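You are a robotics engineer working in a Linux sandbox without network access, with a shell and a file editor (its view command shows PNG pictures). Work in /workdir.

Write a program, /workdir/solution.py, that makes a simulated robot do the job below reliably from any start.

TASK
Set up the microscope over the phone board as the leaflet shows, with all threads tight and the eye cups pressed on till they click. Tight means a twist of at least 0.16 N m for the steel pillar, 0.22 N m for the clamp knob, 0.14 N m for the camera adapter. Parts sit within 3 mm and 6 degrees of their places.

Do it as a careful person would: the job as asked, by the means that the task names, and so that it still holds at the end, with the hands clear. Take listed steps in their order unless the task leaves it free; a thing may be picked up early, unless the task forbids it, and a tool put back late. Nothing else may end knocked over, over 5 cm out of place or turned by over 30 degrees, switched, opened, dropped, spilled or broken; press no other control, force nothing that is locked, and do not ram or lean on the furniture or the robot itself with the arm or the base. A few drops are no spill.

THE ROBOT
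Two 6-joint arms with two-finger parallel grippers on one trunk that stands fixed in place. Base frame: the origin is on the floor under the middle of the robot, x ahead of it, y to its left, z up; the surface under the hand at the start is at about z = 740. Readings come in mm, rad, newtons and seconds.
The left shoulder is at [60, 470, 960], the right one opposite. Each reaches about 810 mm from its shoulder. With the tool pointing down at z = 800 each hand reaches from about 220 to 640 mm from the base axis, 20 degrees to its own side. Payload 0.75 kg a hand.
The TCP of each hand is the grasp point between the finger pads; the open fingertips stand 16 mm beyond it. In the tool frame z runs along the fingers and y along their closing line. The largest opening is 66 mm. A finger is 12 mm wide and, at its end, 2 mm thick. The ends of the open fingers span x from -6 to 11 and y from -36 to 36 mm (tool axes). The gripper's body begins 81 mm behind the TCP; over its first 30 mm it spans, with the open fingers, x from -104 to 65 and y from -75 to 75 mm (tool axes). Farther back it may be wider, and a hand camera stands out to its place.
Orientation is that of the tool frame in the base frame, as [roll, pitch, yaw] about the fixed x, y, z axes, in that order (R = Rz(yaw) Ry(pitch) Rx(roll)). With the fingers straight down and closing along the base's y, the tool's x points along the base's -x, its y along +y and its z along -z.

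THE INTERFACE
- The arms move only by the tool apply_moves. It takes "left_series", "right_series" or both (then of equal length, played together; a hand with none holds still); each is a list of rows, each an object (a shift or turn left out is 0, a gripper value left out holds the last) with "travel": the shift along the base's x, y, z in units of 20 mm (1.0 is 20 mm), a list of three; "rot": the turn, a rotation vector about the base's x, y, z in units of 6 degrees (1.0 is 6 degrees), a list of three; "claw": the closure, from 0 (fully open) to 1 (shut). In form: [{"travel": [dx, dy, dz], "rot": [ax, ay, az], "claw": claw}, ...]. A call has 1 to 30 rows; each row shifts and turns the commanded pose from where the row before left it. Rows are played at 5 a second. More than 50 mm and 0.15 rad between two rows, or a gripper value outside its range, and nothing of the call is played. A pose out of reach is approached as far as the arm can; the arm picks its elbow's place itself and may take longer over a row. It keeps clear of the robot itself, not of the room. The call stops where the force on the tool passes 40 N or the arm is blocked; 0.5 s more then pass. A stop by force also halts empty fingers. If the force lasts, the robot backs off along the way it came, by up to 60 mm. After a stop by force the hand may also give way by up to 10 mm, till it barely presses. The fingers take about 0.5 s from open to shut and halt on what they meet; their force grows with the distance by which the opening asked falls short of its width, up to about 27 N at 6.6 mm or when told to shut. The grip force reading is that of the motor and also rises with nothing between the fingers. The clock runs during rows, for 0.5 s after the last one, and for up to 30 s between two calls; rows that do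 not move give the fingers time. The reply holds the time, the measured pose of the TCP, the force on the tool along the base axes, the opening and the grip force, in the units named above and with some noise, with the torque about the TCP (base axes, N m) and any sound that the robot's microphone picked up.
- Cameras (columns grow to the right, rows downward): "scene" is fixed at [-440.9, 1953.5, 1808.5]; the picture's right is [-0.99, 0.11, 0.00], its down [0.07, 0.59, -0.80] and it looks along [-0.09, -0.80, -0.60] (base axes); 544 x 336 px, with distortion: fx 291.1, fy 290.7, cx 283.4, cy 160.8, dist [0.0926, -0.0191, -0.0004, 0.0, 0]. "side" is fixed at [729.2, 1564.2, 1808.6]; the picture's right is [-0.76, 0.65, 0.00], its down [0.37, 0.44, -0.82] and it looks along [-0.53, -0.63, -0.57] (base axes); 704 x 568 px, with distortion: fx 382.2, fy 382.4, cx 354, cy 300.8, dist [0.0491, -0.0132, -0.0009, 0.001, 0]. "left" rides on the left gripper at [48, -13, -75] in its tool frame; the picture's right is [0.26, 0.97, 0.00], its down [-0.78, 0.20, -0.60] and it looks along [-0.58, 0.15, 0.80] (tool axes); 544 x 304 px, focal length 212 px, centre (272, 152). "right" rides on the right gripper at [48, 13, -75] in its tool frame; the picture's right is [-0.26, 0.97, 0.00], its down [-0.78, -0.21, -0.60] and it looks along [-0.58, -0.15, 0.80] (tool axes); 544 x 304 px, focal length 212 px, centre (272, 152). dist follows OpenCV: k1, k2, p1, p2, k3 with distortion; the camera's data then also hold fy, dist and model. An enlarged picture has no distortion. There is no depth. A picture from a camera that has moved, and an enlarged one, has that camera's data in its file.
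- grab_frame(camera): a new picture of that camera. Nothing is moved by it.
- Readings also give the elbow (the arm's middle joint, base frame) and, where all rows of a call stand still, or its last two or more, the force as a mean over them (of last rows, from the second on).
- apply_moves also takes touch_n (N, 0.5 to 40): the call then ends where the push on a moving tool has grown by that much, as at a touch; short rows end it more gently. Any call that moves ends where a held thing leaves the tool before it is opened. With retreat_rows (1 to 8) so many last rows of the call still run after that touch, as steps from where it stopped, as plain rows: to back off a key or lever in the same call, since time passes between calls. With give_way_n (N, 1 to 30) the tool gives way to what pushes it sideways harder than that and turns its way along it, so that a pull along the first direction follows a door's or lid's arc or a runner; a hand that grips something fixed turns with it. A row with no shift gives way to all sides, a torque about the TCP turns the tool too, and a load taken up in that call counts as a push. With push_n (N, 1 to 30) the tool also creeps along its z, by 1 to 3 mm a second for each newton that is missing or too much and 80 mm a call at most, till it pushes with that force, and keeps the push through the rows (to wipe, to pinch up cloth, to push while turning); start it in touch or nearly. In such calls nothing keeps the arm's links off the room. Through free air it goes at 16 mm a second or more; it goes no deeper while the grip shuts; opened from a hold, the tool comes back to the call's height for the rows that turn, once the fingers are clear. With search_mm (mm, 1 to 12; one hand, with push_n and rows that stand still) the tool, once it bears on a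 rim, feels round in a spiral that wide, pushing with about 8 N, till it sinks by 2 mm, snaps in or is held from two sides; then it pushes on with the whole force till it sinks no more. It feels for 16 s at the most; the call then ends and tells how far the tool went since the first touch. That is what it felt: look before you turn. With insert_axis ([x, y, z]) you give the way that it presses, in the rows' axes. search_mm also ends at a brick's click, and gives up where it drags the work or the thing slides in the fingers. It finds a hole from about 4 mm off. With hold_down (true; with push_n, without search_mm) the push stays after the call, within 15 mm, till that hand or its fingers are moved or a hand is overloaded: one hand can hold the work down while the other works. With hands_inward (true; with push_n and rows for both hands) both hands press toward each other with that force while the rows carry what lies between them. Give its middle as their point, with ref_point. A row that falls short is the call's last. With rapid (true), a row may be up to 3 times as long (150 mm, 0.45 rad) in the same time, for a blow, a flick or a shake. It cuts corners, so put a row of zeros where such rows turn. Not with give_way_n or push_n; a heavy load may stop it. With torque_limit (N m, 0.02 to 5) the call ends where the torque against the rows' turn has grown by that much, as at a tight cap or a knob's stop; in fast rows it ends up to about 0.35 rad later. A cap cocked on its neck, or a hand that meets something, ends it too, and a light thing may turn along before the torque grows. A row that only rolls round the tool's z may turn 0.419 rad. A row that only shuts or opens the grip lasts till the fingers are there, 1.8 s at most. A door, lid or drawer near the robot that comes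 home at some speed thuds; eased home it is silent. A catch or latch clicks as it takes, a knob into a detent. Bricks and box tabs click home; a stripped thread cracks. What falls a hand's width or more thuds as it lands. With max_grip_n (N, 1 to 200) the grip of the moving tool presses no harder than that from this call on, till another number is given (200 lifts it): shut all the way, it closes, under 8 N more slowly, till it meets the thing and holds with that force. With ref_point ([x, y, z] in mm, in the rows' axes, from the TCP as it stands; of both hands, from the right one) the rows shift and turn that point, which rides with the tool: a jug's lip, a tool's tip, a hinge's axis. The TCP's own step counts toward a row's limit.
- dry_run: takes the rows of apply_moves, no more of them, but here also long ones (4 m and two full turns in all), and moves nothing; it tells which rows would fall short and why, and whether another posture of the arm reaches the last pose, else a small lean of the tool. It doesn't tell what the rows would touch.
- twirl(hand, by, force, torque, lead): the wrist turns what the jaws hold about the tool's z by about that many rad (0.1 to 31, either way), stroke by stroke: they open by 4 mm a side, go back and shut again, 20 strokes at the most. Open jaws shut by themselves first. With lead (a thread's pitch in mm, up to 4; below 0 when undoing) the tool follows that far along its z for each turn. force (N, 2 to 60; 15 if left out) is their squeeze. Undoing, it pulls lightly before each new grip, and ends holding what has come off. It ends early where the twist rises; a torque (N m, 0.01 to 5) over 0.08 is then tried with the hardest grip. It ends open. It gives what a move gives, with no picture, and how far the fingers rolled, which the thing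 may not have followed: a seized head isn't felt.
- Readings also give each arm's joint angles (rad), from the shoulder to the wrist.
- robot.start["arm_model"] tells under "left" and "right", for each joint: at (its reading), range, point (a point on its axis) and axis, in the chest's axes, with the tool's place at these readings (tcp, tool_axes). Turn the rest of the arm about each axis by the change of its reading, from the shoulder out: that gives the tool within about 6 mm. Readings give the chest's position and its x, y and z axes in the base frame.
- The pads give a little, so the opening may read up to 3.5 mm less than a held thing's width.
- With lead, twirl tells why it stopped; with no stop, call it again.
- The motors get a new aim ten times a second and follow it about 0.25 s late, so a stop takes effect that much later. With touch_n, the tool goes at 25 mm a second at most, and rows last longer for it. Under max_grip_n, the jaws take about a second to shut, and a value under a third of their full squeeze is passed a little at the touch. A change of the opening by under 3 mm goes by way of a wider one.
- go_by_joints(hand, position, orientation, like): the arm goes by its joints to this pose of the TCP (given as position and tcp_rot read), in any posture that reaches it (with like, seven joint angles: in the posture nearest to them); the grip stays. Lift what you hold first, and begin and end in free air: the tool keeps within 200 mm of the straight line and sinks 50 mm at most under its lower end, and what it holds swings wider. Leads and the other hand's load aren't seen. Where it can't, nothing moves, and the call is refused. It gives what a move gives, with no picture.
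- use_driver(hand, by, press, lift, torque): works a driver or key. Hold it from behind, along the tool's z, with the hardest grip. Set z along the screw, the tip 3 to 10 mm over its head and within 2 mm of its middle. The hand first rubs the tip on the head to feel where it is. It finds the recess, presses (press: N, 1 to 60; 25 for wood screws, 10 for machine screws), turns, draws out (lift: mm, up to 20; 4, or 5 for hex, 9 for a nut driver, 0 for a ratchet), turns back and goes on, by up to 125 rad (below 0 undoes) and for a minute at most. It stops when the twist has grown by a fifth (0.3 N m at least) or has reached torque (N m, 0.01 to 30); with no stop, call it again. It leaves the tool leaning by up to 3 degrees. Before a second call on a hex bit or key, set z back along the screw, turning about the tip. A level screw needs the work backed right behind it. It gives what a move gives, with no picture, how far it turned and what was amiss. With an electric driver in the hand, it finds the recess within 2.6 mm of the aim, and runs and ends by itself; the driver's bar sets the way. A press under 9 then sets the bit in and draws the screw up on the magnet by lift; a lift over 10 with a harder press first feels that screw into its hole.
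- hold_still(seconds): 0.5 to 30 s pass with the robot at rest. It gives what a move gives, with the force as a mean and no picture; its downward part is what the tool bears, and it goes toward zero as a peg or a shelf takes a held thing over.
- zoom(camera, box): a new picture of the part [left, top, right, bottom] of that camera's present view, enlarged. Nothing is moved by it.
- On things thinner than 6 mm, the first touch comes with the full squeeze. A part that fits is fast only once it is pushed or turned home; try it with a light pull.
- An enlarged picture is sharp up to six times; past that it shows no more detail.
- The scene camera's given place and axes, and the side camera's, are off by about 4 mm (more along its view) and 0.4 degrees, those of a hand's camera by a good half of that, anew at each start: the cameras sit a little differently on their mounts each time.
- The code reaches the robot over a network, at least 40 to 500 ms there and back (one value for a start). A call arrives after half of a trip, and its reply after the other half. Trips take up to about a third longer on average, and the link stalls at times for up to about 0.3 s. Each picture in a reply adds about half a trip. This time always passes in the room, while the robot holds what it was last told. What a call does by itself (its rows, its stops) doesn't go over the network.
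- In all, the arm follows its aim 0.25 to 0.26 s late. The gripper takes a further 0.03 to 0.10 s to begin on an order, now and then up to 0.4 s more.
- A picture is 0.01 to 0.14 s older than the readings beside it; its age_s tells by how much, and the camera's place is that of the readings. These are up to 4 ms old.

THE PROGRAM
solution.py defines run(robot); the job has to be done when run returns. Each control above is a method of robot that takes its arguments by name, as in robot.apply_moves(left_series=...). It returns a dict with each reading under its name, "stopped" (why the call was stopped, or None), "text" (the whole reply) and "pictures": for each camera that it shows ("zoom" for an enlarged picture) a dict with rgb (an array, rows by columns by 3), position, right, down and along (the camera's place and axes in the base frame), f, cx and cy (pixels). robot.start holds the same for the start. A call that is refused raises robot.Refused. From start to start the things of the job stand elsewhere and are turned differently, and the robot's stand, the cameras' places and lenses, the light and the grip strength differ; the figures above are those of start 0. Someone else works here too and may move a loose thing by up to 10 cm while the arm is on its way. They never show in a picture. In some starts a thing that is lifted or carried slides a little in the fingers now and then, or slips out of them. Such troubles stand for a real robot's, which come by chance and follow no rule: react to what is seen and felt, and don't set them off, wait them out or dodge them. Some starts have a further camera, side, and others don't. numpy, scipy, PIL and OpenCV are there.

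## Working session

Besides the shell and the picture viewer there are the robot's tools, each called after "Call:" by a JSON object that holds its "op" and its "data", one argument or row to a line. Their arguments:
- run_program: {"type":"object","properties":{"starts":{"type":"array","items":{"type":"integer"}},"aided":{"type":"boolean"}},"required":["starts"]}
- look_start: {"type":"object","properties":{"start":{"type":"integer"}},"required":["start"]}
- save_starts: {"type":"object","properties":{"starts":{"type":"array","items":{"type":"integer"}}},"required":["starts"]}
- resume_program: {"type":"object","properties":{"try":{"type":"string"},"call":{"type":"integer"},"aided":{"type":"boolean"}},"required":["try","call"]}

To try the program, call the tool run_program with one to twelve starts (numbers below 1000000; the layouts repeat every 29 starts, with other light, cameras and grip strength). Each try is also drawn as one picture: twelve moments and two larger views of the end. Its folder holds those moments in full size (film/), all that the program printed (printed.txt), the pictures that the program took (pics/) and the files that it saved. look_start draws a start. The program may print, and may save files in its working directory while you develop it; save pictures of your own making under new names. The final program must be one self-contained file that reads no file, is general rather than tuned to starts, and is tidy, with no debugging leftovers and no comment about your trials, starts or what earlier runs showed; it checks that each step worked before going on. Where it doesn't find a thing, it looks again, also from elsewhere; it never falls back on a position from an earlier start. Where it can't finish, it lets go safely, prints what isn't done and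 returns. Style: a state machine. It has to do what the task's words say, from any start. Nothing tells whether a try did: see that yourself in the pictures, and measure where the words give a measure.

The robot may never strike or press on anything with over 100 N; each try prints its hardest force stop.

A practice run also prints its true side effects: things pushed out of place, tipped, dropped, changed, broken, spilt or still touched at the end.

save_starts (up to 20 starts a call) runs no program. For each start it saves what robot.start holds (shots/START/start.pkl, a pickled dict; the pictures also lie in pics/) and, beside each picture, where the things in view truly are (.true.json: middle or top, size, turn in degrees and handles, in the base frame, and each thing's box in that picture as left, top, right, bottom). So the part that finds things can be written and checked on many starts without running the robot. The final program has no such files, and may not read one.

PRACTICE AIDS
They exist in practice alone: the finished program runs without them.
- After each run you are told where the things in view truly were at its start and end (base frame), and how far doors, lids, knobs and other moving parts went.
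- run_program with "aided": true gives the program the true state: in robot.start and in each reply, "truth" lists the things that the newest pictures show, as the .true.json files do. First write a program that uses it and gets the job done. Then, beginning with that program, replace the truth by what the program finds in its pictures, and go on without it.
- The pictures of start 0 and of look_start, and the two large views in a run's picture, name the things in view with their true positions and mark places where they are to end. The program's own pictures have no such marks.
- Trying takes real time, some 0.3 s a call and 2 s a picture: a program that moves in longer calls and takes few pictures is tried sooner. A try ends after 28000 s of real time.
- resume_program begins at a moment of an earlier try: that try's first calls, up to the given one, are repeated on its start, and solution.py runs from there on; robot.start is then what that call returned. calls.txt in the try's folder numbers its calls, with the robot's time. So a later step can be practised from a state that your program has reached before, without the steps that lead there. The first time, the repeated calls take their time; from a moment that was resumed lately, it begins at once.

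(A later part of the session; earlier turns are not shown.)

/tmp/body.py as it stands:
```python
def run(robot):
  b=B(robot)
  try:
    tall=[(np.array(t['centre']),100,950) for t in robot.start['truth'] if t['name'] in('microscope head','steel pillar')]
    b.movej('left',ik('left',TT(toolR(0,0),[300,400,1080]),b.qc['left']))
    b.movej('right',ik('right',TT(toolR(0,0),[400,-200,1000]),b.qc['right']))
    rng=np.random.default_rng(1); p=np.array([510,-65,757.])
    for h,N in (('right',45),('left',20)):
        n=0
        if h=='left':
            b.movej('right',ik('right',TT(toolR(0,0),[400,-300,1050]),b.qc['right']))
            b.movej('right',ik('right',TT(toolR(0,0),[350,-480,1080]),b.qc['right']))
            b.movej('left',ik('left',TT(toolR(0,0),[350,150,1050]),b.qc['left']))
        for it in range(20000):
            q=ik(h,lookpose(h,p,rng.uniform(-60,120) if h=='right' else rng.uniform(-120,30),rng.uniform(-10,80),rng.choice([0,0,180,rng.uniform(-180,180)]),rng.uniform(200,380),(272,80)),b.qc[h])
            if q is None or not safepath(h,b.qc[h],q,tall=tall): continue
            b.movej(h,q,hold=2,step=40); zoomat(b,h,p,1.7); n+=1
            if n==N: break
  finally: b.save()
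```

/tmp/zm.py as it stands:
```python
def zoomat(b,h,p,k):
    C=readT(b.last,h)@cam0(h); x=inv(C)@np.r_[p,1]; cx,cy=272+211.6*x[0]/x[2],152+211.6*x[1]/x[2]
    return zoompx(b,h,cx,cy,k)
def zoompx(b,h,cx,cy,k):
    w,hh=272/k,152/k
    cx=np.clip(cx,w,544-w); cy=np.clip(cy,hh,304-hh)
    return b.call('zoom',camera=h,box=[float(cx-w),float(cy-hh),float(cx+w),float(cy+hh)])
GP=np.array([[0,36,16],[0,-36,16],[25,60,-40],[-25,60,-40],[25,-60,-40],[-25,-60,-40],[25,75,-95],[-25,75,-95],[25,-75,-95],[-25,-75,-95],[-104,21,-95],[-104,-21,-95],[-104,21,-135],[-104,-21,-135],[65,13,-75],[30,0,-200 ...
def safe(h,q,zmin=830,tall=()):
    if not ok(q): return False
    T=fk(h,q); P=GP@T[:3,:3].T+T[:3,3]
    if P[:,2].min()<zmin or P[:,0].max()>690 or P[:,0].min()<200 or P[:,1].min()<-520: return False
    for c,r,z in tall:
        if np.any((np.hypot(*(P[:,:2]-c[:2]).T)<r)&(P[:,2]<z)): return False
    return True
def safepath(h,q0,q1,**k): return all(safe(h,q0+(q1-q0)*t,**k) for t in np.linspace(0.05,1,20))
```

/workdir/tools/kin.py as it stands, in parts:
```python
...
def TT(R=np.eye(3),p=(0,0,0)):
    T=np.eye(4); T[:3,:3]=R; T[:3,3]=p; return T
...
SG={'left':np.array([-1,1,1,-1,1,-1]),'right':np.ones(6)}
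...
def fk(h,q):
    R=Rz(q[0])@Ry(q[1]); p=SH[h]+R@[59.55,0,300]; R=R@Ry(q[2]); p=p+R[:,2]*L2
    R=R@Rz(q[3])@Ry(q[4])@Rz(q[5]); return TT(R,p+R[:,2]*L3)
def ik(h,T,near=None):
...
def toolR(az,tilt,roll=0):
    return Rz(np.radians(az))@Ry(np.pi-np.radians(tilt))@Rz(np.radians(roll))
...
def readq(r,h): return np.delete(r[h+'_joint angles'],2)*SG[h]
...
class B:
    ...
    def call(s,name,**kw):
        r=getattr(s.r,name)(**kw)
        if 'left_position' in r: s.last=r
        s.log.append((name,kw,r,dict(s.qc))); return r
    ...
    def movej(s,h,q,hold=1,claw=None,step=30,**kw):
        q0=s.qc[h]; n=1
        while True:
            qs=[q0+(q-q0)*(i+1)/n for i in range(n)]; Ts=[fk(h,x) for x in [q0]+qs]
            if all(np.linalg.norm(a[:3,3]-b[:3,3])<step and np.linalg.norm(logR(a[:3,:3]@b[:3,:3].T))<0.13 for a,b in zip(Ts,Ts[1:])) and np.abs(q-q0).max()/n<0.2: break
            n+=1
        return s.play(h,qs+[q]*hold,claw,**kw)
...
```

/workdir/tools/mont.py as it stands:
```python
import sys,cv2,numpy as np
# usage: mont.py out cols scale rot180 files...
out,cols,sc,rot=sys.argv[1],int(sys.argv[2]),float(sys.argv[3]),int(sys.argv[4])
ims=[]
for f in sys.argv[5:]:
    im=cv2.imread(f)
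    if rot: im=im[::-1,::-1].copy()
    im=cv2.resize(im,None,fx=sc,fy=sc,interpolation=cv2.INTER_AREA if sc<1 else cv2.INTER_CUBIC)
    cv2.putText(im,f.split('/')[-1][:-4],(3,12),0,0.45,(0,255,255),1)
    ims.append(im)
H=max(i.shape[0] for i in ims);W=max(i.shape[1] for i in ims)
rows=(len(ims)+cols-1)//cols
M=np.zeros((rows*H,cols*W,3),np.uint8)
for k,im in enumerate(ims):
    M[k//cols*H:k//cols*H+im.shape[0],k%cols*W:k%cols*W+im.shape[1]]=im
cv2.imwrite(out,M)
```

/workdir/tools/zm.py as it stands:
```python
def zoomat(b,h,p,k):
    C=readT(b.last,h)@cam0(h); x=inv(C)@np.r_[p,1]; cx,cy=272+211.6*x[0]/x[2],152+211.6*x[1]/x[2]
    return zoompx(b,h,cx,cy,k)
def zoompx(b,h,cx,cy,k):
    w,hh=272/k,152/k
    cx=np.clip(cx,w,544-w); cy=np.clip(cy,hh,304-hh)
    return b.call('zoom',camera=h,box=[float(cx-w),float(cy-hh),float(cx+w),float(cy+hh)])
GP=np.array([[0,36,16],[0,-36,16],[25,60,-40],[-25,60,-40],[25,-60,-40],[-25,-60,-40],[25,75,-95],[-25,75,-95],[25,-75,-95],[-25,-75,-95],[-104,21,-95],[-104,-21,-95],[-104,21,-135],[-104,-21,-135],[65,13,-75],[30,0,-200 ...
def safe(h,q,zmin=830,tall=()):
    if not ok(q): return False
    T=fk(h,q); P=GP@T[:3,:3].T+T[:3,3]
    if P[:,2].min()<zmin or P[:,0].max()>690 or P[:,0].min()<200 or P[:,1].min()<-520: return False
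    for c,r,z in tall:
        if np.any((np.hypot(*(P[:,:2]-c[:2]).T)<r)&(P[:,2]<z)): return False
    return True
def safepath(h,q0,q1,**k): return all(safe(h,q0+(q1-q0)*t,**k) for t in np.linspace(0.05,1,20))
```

Call:
{"op": "run_program", "data": {
  "starts": [17,15],
  "aided": true
}}

```text
start 17: the program crashed; ended at 36 s after 17 calls; force stops 0; side effects: none; picture: runs/011_start17/film.png
truly, at the start (base frame, mm): stage mat middle [320.0, 155.0, 745.0], turned -99.0 degrees; phone board middle [346.0, 315.0, 754.0], turned -88.0 degrees; red collar middle [353.0, 36.0, 752.0], turned 44.0 degrees; focus arm middle [494.0, 125.0, 760.0], turned 80.0 degrees; brass washer middle [370.0, -222.0, 742.0], turned 69.0 degrees; microscope head middle [349.0, -475.0, 804.0], turned -99.0 degrees; eyepiece middle [353.0, -99.0, 765.0], turned -70.0 degrees; eyepiece middle [637.0, -405.0, 765.0], turned 5.0 degrees; blue camera middle [304.0, -290.0, 767.0], turned -167.0 degrees; spot lamp middle [480.0, -204.0, 748.0], turned -53.0 degrees; spot lamp middle [374.0, -358.0, 748.0], turned 176.0 degrees; steel pillar middle [640.0, 90.0, 826.0], turned 87.0 degrees; clamp knob middle [587.0, 384.0, 751.0], turned 15.0 degrees; eye cup middle [307.0, -33.0, 748.0], turned -29.0 degrees; eye cup middle [508.0, -451.0, 748.0], turned -125.0 degrees; camera adapter middle [445.0, -417.0, 757.0], turned 13.0 degrees
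truly, at the end (base frame, mm): stage mat middle [320.0, 155.0, 745.0], turned -99.0 degrees; phone board middle [346.0, 315.0, 754.0], turned -88.0 degrees; red collar middle [353.0, 36.0, 752.0], turned 44.0 degrees; focus arm middle [494.0, 125.0, 760.0], turned 80.0 degrees; brass washer middle [370.0, -222.0, 742.0], turned 69.0 degrees; microscope head middle [349.0, -475.0, 804.0], turned -99.0 degrees; eyepiece middle [353.0, -99.0, 765.0], turned -70.0 degrees; eyepiece middle [637.0, -405.0, 765.0], turned 5.0 degrees; blue camera middle [304.0, -290.0, 767.0], turned -167.0 degrees; spot lamp middle [480.0, -204.0, 748.0], turned -53.0 degrees; spot lamp middle [374.0, -358.0, 748.0], turned 176.0 degrees; steel pillar middle [640.0, 90.0, 826.0], turned 87.0 degrees; clamp knob middle [587.0, 384.0, 751.0], turned 15.0 degrees; eye cup middle [307.0, -33.0, 748.0], turned -29.0 degrees; camera adapter middle [445.0, -417.0, 757.0], turned 13.0 degrees; microscope base middle [518.0, -65.0, 757.0], turned -90.0 degrees
!! None [('right hand out of reach, approached as far as the arm can', 'row 11 (row 11: the arm is stretched; short by 9.0 mm and 0.105 rad)')]
Traceback (most recent call last):
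  File "solution.py", line 113, in run
    b.movej(h,q,hold=2,step=40); zoomat(b,h,p,1.7); n+=1
    ~~~~~~~^^^^^^^^^^^^^^^^^^^^
  File "solution.py", line 70, in movej
    return s.play(h,qs+[q]*hold,claw,**kw)
           ~~~~~~^^^^^^^^^^^^^^^^^^^^^^^^^
  File "solution.py", line 62, in play
    if r['stopped'] or bad: print('!!',r['stopped'],bad); raise SystemError
                                                          ^^^^^^^^^^^^^^^^^
SystemError

start 15: the program crashed; ended at 33 s after 15 calls; force stops 0; side effects: none; picture: runs/011_start15/film.png
truly, at the start (base frame, mm): stage mat middle [340.0, 365.0, 745.0], turned 157.0 degrees; phone board middle [327.0, 248.0, 754.0], turned -89.0 degrees; red collar middle [447.0, 380.0, 752.0], turned 69.0 degrees; focus arm middle [536.0, 146.0, 760.0], turned -165.0 degrees; brass washer middle [638.0, 59.0, 742.0], turned 103.0 degrees; microscope head middle [586.0, -235.0, 804.0], turned -172.0 degrees; eyepiece middle [373.0, -224.0, 765.0], turned 42.0 degrees; eyepiece middle [290.0, -1.0, 765.0], turned -157.0 degrees; blue camera middle [483.0, -419.0, 767.0], turned -36.0 degrees; spot lamp middle [460.0, -525.0, 748.0], turned -167.0 degrees; spot lamp middle [603.0, -339.0, 748.0], turned 0.0 degrees; steel pillar middle [656.0, 185.0, 826.0], turned 30.0 degrees; clamp knob middle [556.0, 363.0, 751.0], turned 129.0 degrees; eye cup middle [367.0, 143.0, 748.0], turned -69.0 degrees; eye cup middle [370.0, -142.0, 748.0], turned 169.0 degrees; camera adapter middle [477.0, -216.0, 757.0], turned 166.0 degrees
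truly, at the end (base frame, mm): stage mat middle [340.0, 365.0, 745.0], turned 157.0 degrees; phone board middle [327.0, 248.0, 754.0], turned -89.0 degrees; red collar middle [447.0, 380.0, 752.0], turned 69.0 degrees; focus arm middle [536.0, 146.0, 760.0], turned -165.0 degrees; brass washer middle [638.0, 59.0, 742.0], turned 103.0 degrees; microscope head middle [586.0, -235.0, 804.0], turned -172.0 degrees; eyepiece middle [373.0, -224.0, 765.0], turned 42.0 degrees; eyepiece middle [290.0, -1.0, 765.0], turned -157.0 degrees; blue camera middle [483.0, -419.0, 767.0], turned -36.0 degrees; spot lamp middle [460.0, -525.0, 748.0], turned -167.0 degrees; spot lamp middle [603.0, -339.0, 748.0], turned 0.0 degrees; steel pillar middle [656.0, 185.0, 826.0], turned 30.0 degrees; clamp knob middle [556.0, 363.0, 751.0], turned 129.0 degrees; eye cup middle [367.0, 143.0, 748.0], turned -69.0 degrees; eye cup middle [370.0, -142.0, 748.0], turned 169.0 degrees; camera adapter middle [477.0, -216.0, 757.0], turned 166.0 degrees
!! None [('right hand out of reach, approached as far as the arm can', 'row 9 (row 9: the arm is stretched; short by 3.0 mm and 0.052 rad)')]
Traceback (most recent call last):
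  File "solution.py", line 113, in run
    b.movej(h,q,hold=2,step=40); zoomat(b,h,p,1.7); n+=1
    ~~~~~~~^^^^^^^^^^^^^^^^^^^^
  File "solution.py", line 70, in movej
    return s.play(h,qs+[q]*hold,claw,**kw)
           ~~~~~~^^^^^^^^^^^^^^^^^^^^^^^^^
  File "solution.py", line 62, in play
    if r['stopped'] or bad: print('!!',r['stopped'],bad); raise SystemError
                                                          ^^^^^^^^^^^^^^^^^
SystemError
```

```bash
cd /workdir; ls -d runs/01*; ls runs/011*/pics/*zoom.png | wc -l;  python3 tools/mont.py /tmp/m.png 3 1 1 $(ls runs/011*/pics/*zoom.png | sed -n '1,9p')
```

```text
runs/010_start17
runs/011_start15
runs/011_start17
13
```

View /tmp/m.png

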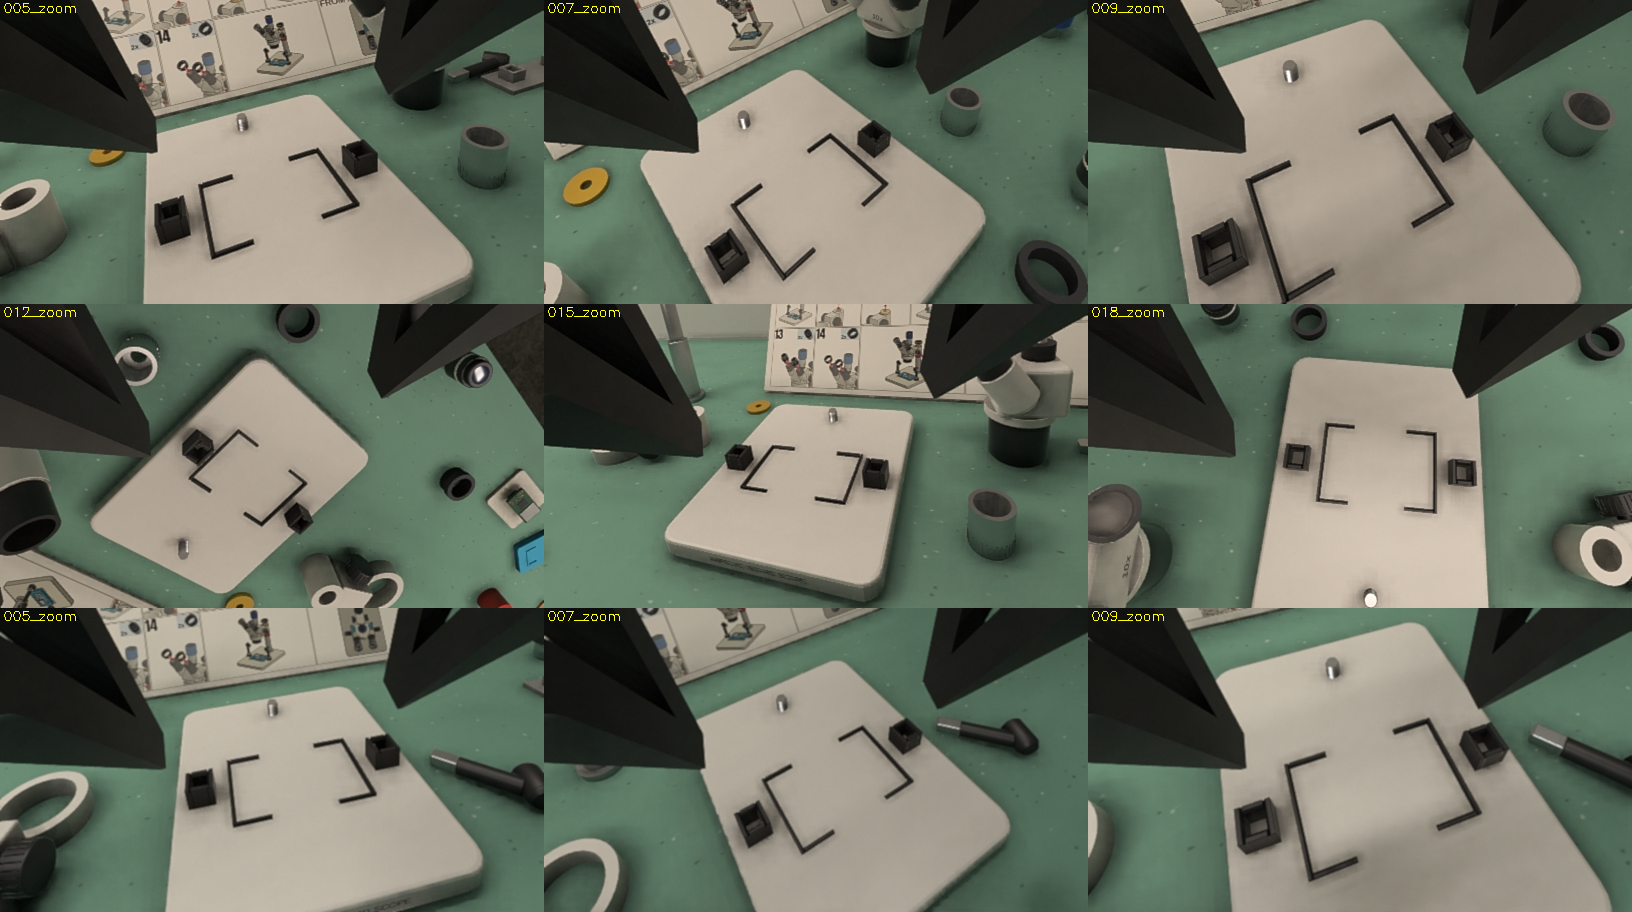

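```bash
cd /workdir; python3 -c "
import pickle,sys
sys.path.insert(0,'tools')
from kin import *
for run in ('011_start17','011_start15'):
  L=pickle.load(open('runs/%s/log.pkl'%run,'rb'))
  t=0
  for n,kw,r,qc in L:
    if n=='apply_moves':
        h=list(kw)[0][:-7]; print(h,len(kw[h+'_series']),round(r['time_s']-t,1),qc[h].round(3),(readq(r,h)-qc[h]).round(3)); t=r['time_s']
  print(r['text'])
"
```

```text
left 11 2.8 [-0.284 -0.358  1.869  0.     1.631 -0.284] [-0.009  0.009 -0.021 -0.009  0.01  -0.009]
right 5 1.7 [ 0.671  0.265  1.42  -0.     1.457  0.671] [ 0.001  0.016 -0.001  0.003  0.002  0.003]
right 8 2.3 [ 1.09   0.569  1.379 -0.578  1.052  1.442] [-0.003 -0.014  0.026  0.002 -0.012 -0.014]
right 7 2.3 [ 0.948  0.937  0.481 -0.233  1.669  1.326] [ 0.005 -0.008  0.02  -0.008 -0.007 -0.   ]
right 5 1.9 [ 0.797  0.995  0.521 -0.064  1.581  0.972] [-0.001 -0.009  0.02  -0.002 -0.017  0.005]
right 21 5.1 [ 0.106  0.498  1.571  0.833  1.186 -1.899] [ 0.002  0.034 -0.032 -0.011  0.043  0.03 ]
right 19 4.8 [ 9.62e-01  1.00e-03  2.16e+00 -5.60e-01  4.55e-01  8.51e-01] [-0.018  0.001 -0.006  0.068  0.001 -0.085]
right 28 6.5 [ 0.742  0.717  0.744 -0.077  1.437 -2.789] [ 0.008  0.061 -0.11  -0.016  0.097  0.005]
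right 22 5.4 [ 0.356  0.51   1.302  0.505  1.282 -0.98 ] [-0.003  0.038 -0.026  0.013  0.032 -0.008]
right 13 3.1 [ 0.645  0.99   0.421  0.066  1.679 -1.677] [-0.032  0.09  -0.173  0.058  0.129  0.078]
time_s: 35.9
left_position: [300.0, 396.6, 1082.6]
left_tcp_rot: [-3.133, -0.003, -3.14]
left_wrist_force: [0.8, -1.3, -0.8]
left_moment: [0.04, -0.02, 0.01]
left_grip_width: 65.8
left_grip_force: 0.1
left_joint angles: [0.29, -0.354, 0.0, 1.857, 0.009, 1.641, 0.29]
left_elbow: [13.2, 486.1, 1259.9]
right_position: [524.7, -114.3, 923.3]
right_tcp_rot: [-3.129, 0.12, -0.901]
right_wrist_force: [-2.2, -1.6, 0.8]
right_moment: [0.03, -0.02, -0.09]
right_grip_width: 65.8
right_grip_force: 0.1
right_joint angles: [0.613, 1.08, 0.0, 0.248, 0.124, 1.808, -1.599]
right_elbow: [299.5, -300.9, 1050.3]
right hand out of reach, approached as far as the arm can: row 11 (row 11: the arm is stretched; short by 9.0 mm and 0.105 rad)
right joints allow a turn about the tool's z of: [4.538, -1.396]
chest position: [-0.1, 0.1, 959.9]
chest axes: [[1.0, 0.0, 0.0], [0.0, 1.0, 0.0], [0.0, 0.0, 1.0]]
left 13 3.3 [-0.284 -0.358  1.869  0.     1.631 -0.284] [ 0.01   0.004 -0.021 -0.016  0.011  0.012]
right 3 1.3 [ 0.671  0.265  1.42  -0.     1.457  0.671] [0.004 0.002 0.004 0.002 0.002 0.003]
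right 8 2.3 [ 1.09   0.569  1.379 -0.578  1.052  1.442] [-0.001 -0.004  0.009 -0.001 -0.001 -0.014]
right 7 2.4 [ 0.948  0.937  0.481 -0.233  1.669  1.326] [ 0.005  0.007 -0.003 -0.013  0.003  0.002]
right 5 2.0 [ 0.797  0.995  0.521 -0.064  1.581  0.972] [-0.001 -0.005  0.025 -0.006 -0.014  0.007]
right 24 5.9 [ 0.394 -0.055  2.433  2.001  0.49   0.813] [ 0.018 -0.013 -0.019 -0.09  -0.054  0.1  ]
right 25 6.0 [ 9.62e-01  1.00e-03  2.16e+00 -5.60e-01  4.55e-01  8.51e-01] [-0.009 -0.015  0.015  0.033  0.002 -0.032]
right 28 6.7 [ 0.742  0.717  0.744 -0.077  1.437 -2.789] [ 0.007  0.063 -0.11  -0.007  0.094 -0.002]
right 12 3.0 [ 0.645  0.99   0.421  0.066  1.679 -1.677] [ 0.016  0.099 -0.198 -0.014  0.126 -0.17 ]
time_s: 32.9
left_position: [300.6, 399.6, 1084.3]
left_tcp_rot: [-3.124, -0.001, 3.14]
left_wrist_force: [1.2, 0.8, 0.0]
left_moment: [0.01, 0.0, 0.08]
left_grip_width: 66.1
left_grip_force: 0.0
left_joint angles: [0.271, -0.358, 0.0, 1.854, 0.017, 1.642, 0.271]
left_elbow: [13.1, 480.8, 1260.4]
right_position: [518.3, -100.7, 923.0]
right_tcp_rot: [-3.105, 0.042, -0.621]
right_wrist_force: [0.9, 1.5, -1.1]
right_moment: [-0.05, 0.02, 0.01]
right_grip_width: 65.9
right_grip_force: 0.0
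right_joint angles: [0.661, 1.089, 0.0, 0.223, 0.052, 1.805, -1.847]
right_elbow: [291.3, -290.4, 1046.3]
right hand out of reach, approached as far as the arm can: row 9 (row 9: the arm is stretched; short by 3.0 mm and 0.052 rad)
right joints allow a turn about the tool's z of: [4.887, -1.222]
chest position: [-0.0, -0.1, 960.0]
chest axes: [[1.0, 0.0, 0.0], [0.0, 1.0, 0.0], [0.0, 0.0, 1.0]]
```

```bash
cd /workdir; cat >> tools/kin.py <<'EOF'
def gbj(b,h,q):
    T=fk(h,q); like=np.insert(q*SG[h],2,0)
    b.qc[h]=q
    r=b.call('go_by_joints',hand=h,position=[float(x) for x in T[:3,3]],orientation=[float(x) for x in Rot.from_matrix(T[:3,:3]).as_euler('xyz')],like=[float(x) for x in like])
    return r
EOF
python3 - <<'EOF'
s=open('/tmp/body.py').read()
s=s.replace("b.movej('left',ik('left',TT(toolR(0,0),[300,400,1080]),b.qc['left']))","print(gbj(b,'left',ik('left',TT(toolR(0,0),[300,400,1080]),b.qc['left']))['text'])")
s=s.replace("b.movej('right',ik('right',TT(toolR(0,0),[400,-200,1000]),b.qc['right']))","gbj(b,'right',ik('right',TT(toolR(0,0),[400,-200,1000]),b.qc['right']))")
open('/tmp/body.py','w').write(s)
EOF
cat tools/kin.py tools/zm.py /tmp/body.py > solution.py
```

```text
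(no output)
```

Call:
{"op": "run_program", "data": {
  "starts": [17,15],
  "aided": true
}}

```text
start 17: the program ran to its end; ended at 316 s after 141 calls; force stops 0; side effects: none; picture: runs/012_start17/film.png
truly, at the start (base frame, mm): stage mat middle [320.0, 155.0, 745.0], turned -99.0 degrees; phone board middle [346.0, 315.0, 754.0], turned -88.0 degrees; red collar middle [353.0, 36.0, 752.0], turned 44.0 degrees; focus arm middle [494.0, 125.0, 760.0], turned 80.0 degrees; brass washer middle [370.0, -222.0, 742.0], turned 69.0 degrees; microscope head middle [349.0, -475.0, 804.0], turned -99.0 degrees; eyepiece middle [353.0, -99.0, 765.0], turned -70.0 degrees; eyepiece middle [637.0, -405.0, 765.0], turned 5.0 degrees; blue camera middle [304.0, -290.0, 767.0], turned -167.0 degrees; spot lamp middle [480.0, -204.0, 748.0], turned -53.0 degrees; spot lamp middle [374.0, -358.0, 748.0], turned 176.0 degrees; steel pillar middle [640.0, 90.0, 826.0], turned 87.0 degrees; clamp knob middle [587.0, 384.0, 751.0], turned 15.0 degrees; eye cup middle [307.0, -33.0, 748.0], turned -29.0 degrees; eye cup middle [508.0, -451.0, 748.0], turned -125.0 degrees; camera adapter middle [445.0, -417.0, 757.0], turned 13.0 degrees
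truly, at the end (base frame, mm): stage mat middle [320.0, 155.0, 745.0], turned -99.0 degrees; phone board middle [346.0, 315.0, 754.0], turned -88.0 degrees; red collar middle [353.0, 36.0, 752.0], turned 44.0 degrees; focus arm middle [494.0, 125.0, 760.0], turned 80.0 degrees; brass washer middle [370.0, -222.0, 742.0], turned 69.0 degrees; microscope head middle [349.0, -475.0, 804.0], turned -99.0 degrees; eyepiece middle [353.0, -99.0, 765.0], turned -70.0 degrees; eyepiece middle [637.0, -405.0, 765.0], turned 5.0 degrees; blue camera middle [304.0, -290.0, 767.0], turned -167.0 degrees; spot lamp middle [480.0, -204.0, 748.0], turned -53.0 degrees; spot lamp middle [374.0, -358.0, 748.0], turned 176.0 degrees; steel pillar middle [640.0, 90.0, 826.0], turned 87.0 degrees; clamp knob middle [587.0, 384.0, 751.0], turned 15.0 degrees; eye cup middle [307.0, -33.0, 748.0], turned -29.0 degrees; eye cup middle [508.0, -451.0, 748.0], turned -125.0 degrees; camera adapter middle [445.0, -417.0, 757.0], turned 13.0 degrees
time_s: 1.5
left_position: [301.9, 398.4, 1076.0]
left_tcp_rot: [3.133, -0.014, 3.14]
left_wrist_force: [3.1, -1.5, 2.4]
left_moment: [0.02, -0.03, 0.08]
left_grip_width: 65.8
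left_grip_force: 0.1
left_joint angles: [0.29, -0.34, 0.0, 1.868, -0.003, 1.63, 0.288]
left_elbow: [22.0, 485.6, 1262.8]
right_position: [330.2, -122.4, 980.6]
right_tcp_rot: [-3.128, -0.012, -3.137]
right_wrist_force: [1.5, 1.8, 0.9]
right_moment: [-0.04, 0.03, 0.0]
right_grip_width: 65.8
right_grip_force: 0.0
right_joint angles: [0.909, 0.309, 0.0, 1.422, 0.002, 1.429, 0.902]
right_elbow: [152.2, -352.3, 1227.8]
chest position: [-0.1, 0.1, 959.9]
chest axes: [[1.0, 0.0001, 0.0], [-0.0001, 1.0, 0.0], [0.0, 0.0, 1.0]]

start 15: the program ran to its end; ended at 324 s after 139 calls; force stops 0; side effects: none; picture: runs/012_start15/film.png
truly, at the start (base frame, mm): stage mat middle [340.0, 365.0, 745.0], turned 157.0 degrees; phone board middle [327.0, 248.0, 754.0], turned -89.0 degrees; red collar middle [447.0, 380.0, 752.0], turned 69.0 degrees; focus arm middle [536.0, 146.0, 760.0], turned -165.0 degrees; brass washer middle [638.0, 59.0, 742.0], turned 103.0 degrees; microscope head middle [586.0, -235.0, 804.0], turned -172.0 degrees; eyepiece middle [373.0, -224.0, 765.0], turned 42.0 degrees; eyepiece middle [290.0, -1.0, 765.0], turned -157.0 degrees; blue camera middle [483.0, -419.0, 767.0], turned -36.0 degrees; spot lamp middle [460.0, -525.0, 748.0], turned -167.0 degrees; spot lamp middle [603.0, -339.0, 748.0], turned 0.0 degrees; steel pillar middle [656.0, 185.0, 826.0], turned 30.0 degrees; clamp knob middle [556.0, 363.0, 751.0], turned 129.0 degrees; eye cup middle [367.0, 143.0, 748.0], turned -69.0 degrees; eye cup middle [370.0, -142.0, 748.0], turned 169.0 degrees; camera adapter middle [477.0, -216.0, 757.0], turned 166.0 degrees
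truly, at the end (base frame, mm): stage mat middle [340.0, 365.0, 745.0], turned 157.0 degrees; phone board middle [327.0, 248.0, 754.0], turned -89.0 degrees; red collar middle [447.0, 380.0, 752.0], turned 69.0 degrees; focus arm middle [536.0, 146.0, 760.0], turned -165.0 degrees; brass washer middle [638.0, 59.0, 742.0], turned 103.0 degrees; microscope head middle [586.0, -235.0, 804.0], turned -172.0 degrees; eyepiece middle [373.0, -224.0, 765.0], turned 42.0 degrees; eyepiece middle [290.0, -1.0, 765.0], turned -157.0 degrees; blue camera middle [483.0, -419.0, 767.0], turned -36.0 degrees; spot lamp middle [460.0, -525.0, 748.0], turned -167.0 degrees; spot lamp middle [603.0, -339.0, 748.0], turned 0.0 degrees; steel pillar middle [656.0, 185.0, 826.0], turned 30.0 degrees; clamp knob middle [556.0, 363.0, 751.0], turned 129.0 degrees; eye cup middle [367.0, 143.0, 748.0], turned -69.0 degrees; eye cup middle [370.0, -142.0, 748.0], turned 169.0 degrees; camera adapter middle [477.0, -216.0, 757.0], turned 166.0 degrees
time_s: 1.6
left_position: [301.4, 398.4, 1075.9]
left_tcp_rot: [3.133, -0.014, 3.141]
left_wrist_force: [3.6, -2.0, 1.5]
left_moment: [0.07, 0.03, 0.05]
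left_grip_width: 66.1
left_grip_force: 0.1
left_joint angles: [0.291, -0.344, 0.0, 1.871, -0.003, 1.63, 0.29]
left_elbow: [16.6, 485.8, 1262.6]
right_position: [376.8, -178.2, 997.3]
right_tcp_rot: [-3.129, -0.016, -3.138]
right_wrist_force: [1.1, 0.7, 0.1]
right_moment: [-0.03, 0.02, 0.0]
right_grip_width: 65.9
right_grip_force: 0.0
right_joint angles: [0.744, 0.267, 0.0, 1.424, 0.002, 1.47, 0.738]
right_elbow: [157.8, -375.6, 1235.6]
chest position: [-0.0, -0.1, 960.0]
chest axes: [[1.0, 0.0001, 0.0], [-0.0001, 1.0, 0.0], [0.0, 0.0, 1.0]]
```

```bash
cd /workdir; python3 -c "
import pickle,sys
sys.path.insert(0,'tools')
from kin import *
for run in ('012_start17',):
  L=pickle.load(open('runs/%s/log.pkl'%run,'rb'))
  t=0;k=0
  for n,kw,r,qc in L:
    if n=='apply_moves':
        h=list(kw)[0][:-7]; k+=1
        if k<25: print(h,len(kw[h+'_series']),round(r['time_s']-t,1),qc[h].round(2),(readq(r,h)-qc[h]).round(3)); t=r['time_s']
"
```

```text
right 8 5.0 [ 1.09  0.57  1.38 -0.58  1.05  1.44] [-0.001  0.005  0.021  0.007 -0.001 -0.007]
right 7 2.3 [ 0.95  0.94  0.48 -0.23  1.67  1.33] [ 0.005  0.005  0.025  0.001 -0.004  0.006]
right 5 1.9 [ 0.8   1.    0.52 -0.06  1.58  0.97] [-0.003  0.002  0.018 -0.001 -0.008  0.011]
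right 21 5.1 [ 0.11  0.5   1.57  0.83  1.19 -1.9 ] [-0.     0.031 -0.    -0.009  0.006  0.005]
right 19 4.8 [ 0.96  0.    2.16 -0.56  0.46  0.85] [-0.004  0.02   0.004  0.005  0.006 -0.008]
right 28 6.5 [ 0.74  0.72  0.74 -0.08  1.44 -2.79] [ 0.005  0.006  0.029 -0.003 -0.009  0.005]
right 22 5.5 [ 0.36  0.51  1.3   0.51  1.28 -0.98] [ 0.004  0.031  0.007 -0.004 -0.001 -0.01 ]
right 13 3.6 [ 0.64  0.99  0.42  0.07  1.68 -1.68] [ 0.001 -0.002  0.04  -0.003 -0.012  0.003]
right 14 3.7 [ 0.21  0.32  2.1   1.36  0.72 -2.54] [ 0.001  0.019  0.007 -0.016 -0.002  0.01 ]
right 11 3.2 [ 0.55  0.6   1.3   0.34  1.05 -0.81] [-0.001  0.009  0.016 -0.001 -0.002 -0.001]
right 9 2.7 [ 0.57  1.03  0.42  0.21  1.68 -1.49] [-0.003  0.012  0.012 -0.001 -0.001  0.005]
right 13 3.5 [ 0.25  0.5   1.97  1.43  0.8  -2.25] [ 0.004  0.03   0.001 -0.004 -0.003 -0.003]
right 23 5.6 [0.41 0.34 1.75 0.92 0.77 1.09] [-0.005  0.026  0.022  0.005 -0.    -0.015]
right 10 2.9 [0.55 0.24 2.15 2.   0.32 0.89] [-0.005  0.026  0.007  0.006  0.005 -0.006]
right 30 7.0 [ 0.55  0.77  0.72  0.49  1.55 -0.9 ] [-0.002  0.002  0.028  0.002 -0.005  0.007]
right 9 2.5 [ 0.55  0.89  0.38  0.14  1.84 -1.32] [-0.003 -0.009  0.054 -0.002 -0.018  0.005]
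right 9 2.7 [ 0.54  0.57  1.54  0.55  0.72 -1.12] [ 0.004  0.026  0.015 -0.004 -0.001 -0.01 ]
right 5 1.9 [ 0.65  0.61  1.25  0.16  1.06 -0.62] [-0.001  0.008  0.021 -0.002 -0.004 -0.009]
right 11 3.2 [ 0.69  0.68  1.15  0.04  1.08 -1.65] [-0.004  0.009  0.019 -0.002  0.001  0.006]
right 30 6.9 [0.6  0.87 0.82 0.3  1.32 1.95] [ 0.003  0.004  0.03  -0.004 -0.007 -0.012]
right 2 1.1 [0.6  0.87 0.82 0.3  1.32 1.95] [ 0.003  0.006  0.027 -0.002 -0.007 -0.01 ]
right 21 5.2 [ 0.79  0.12  2.09 -0.15  0.33  0.22] [-0.006  0.023  0.002  0.012  0.005 -0.003]
right 22 5.3 [0.45 1.02 0.45 0.55 1.65 1.65] [ 0.002  0.005  0.032 -0.008 -0.01  -0.014]
right 13 3.5 [ 0.9   0.8   0.93 -0.25  1.29  1.16] [-0.001  0.037  0.006  0.006  0.003  0.003]
```

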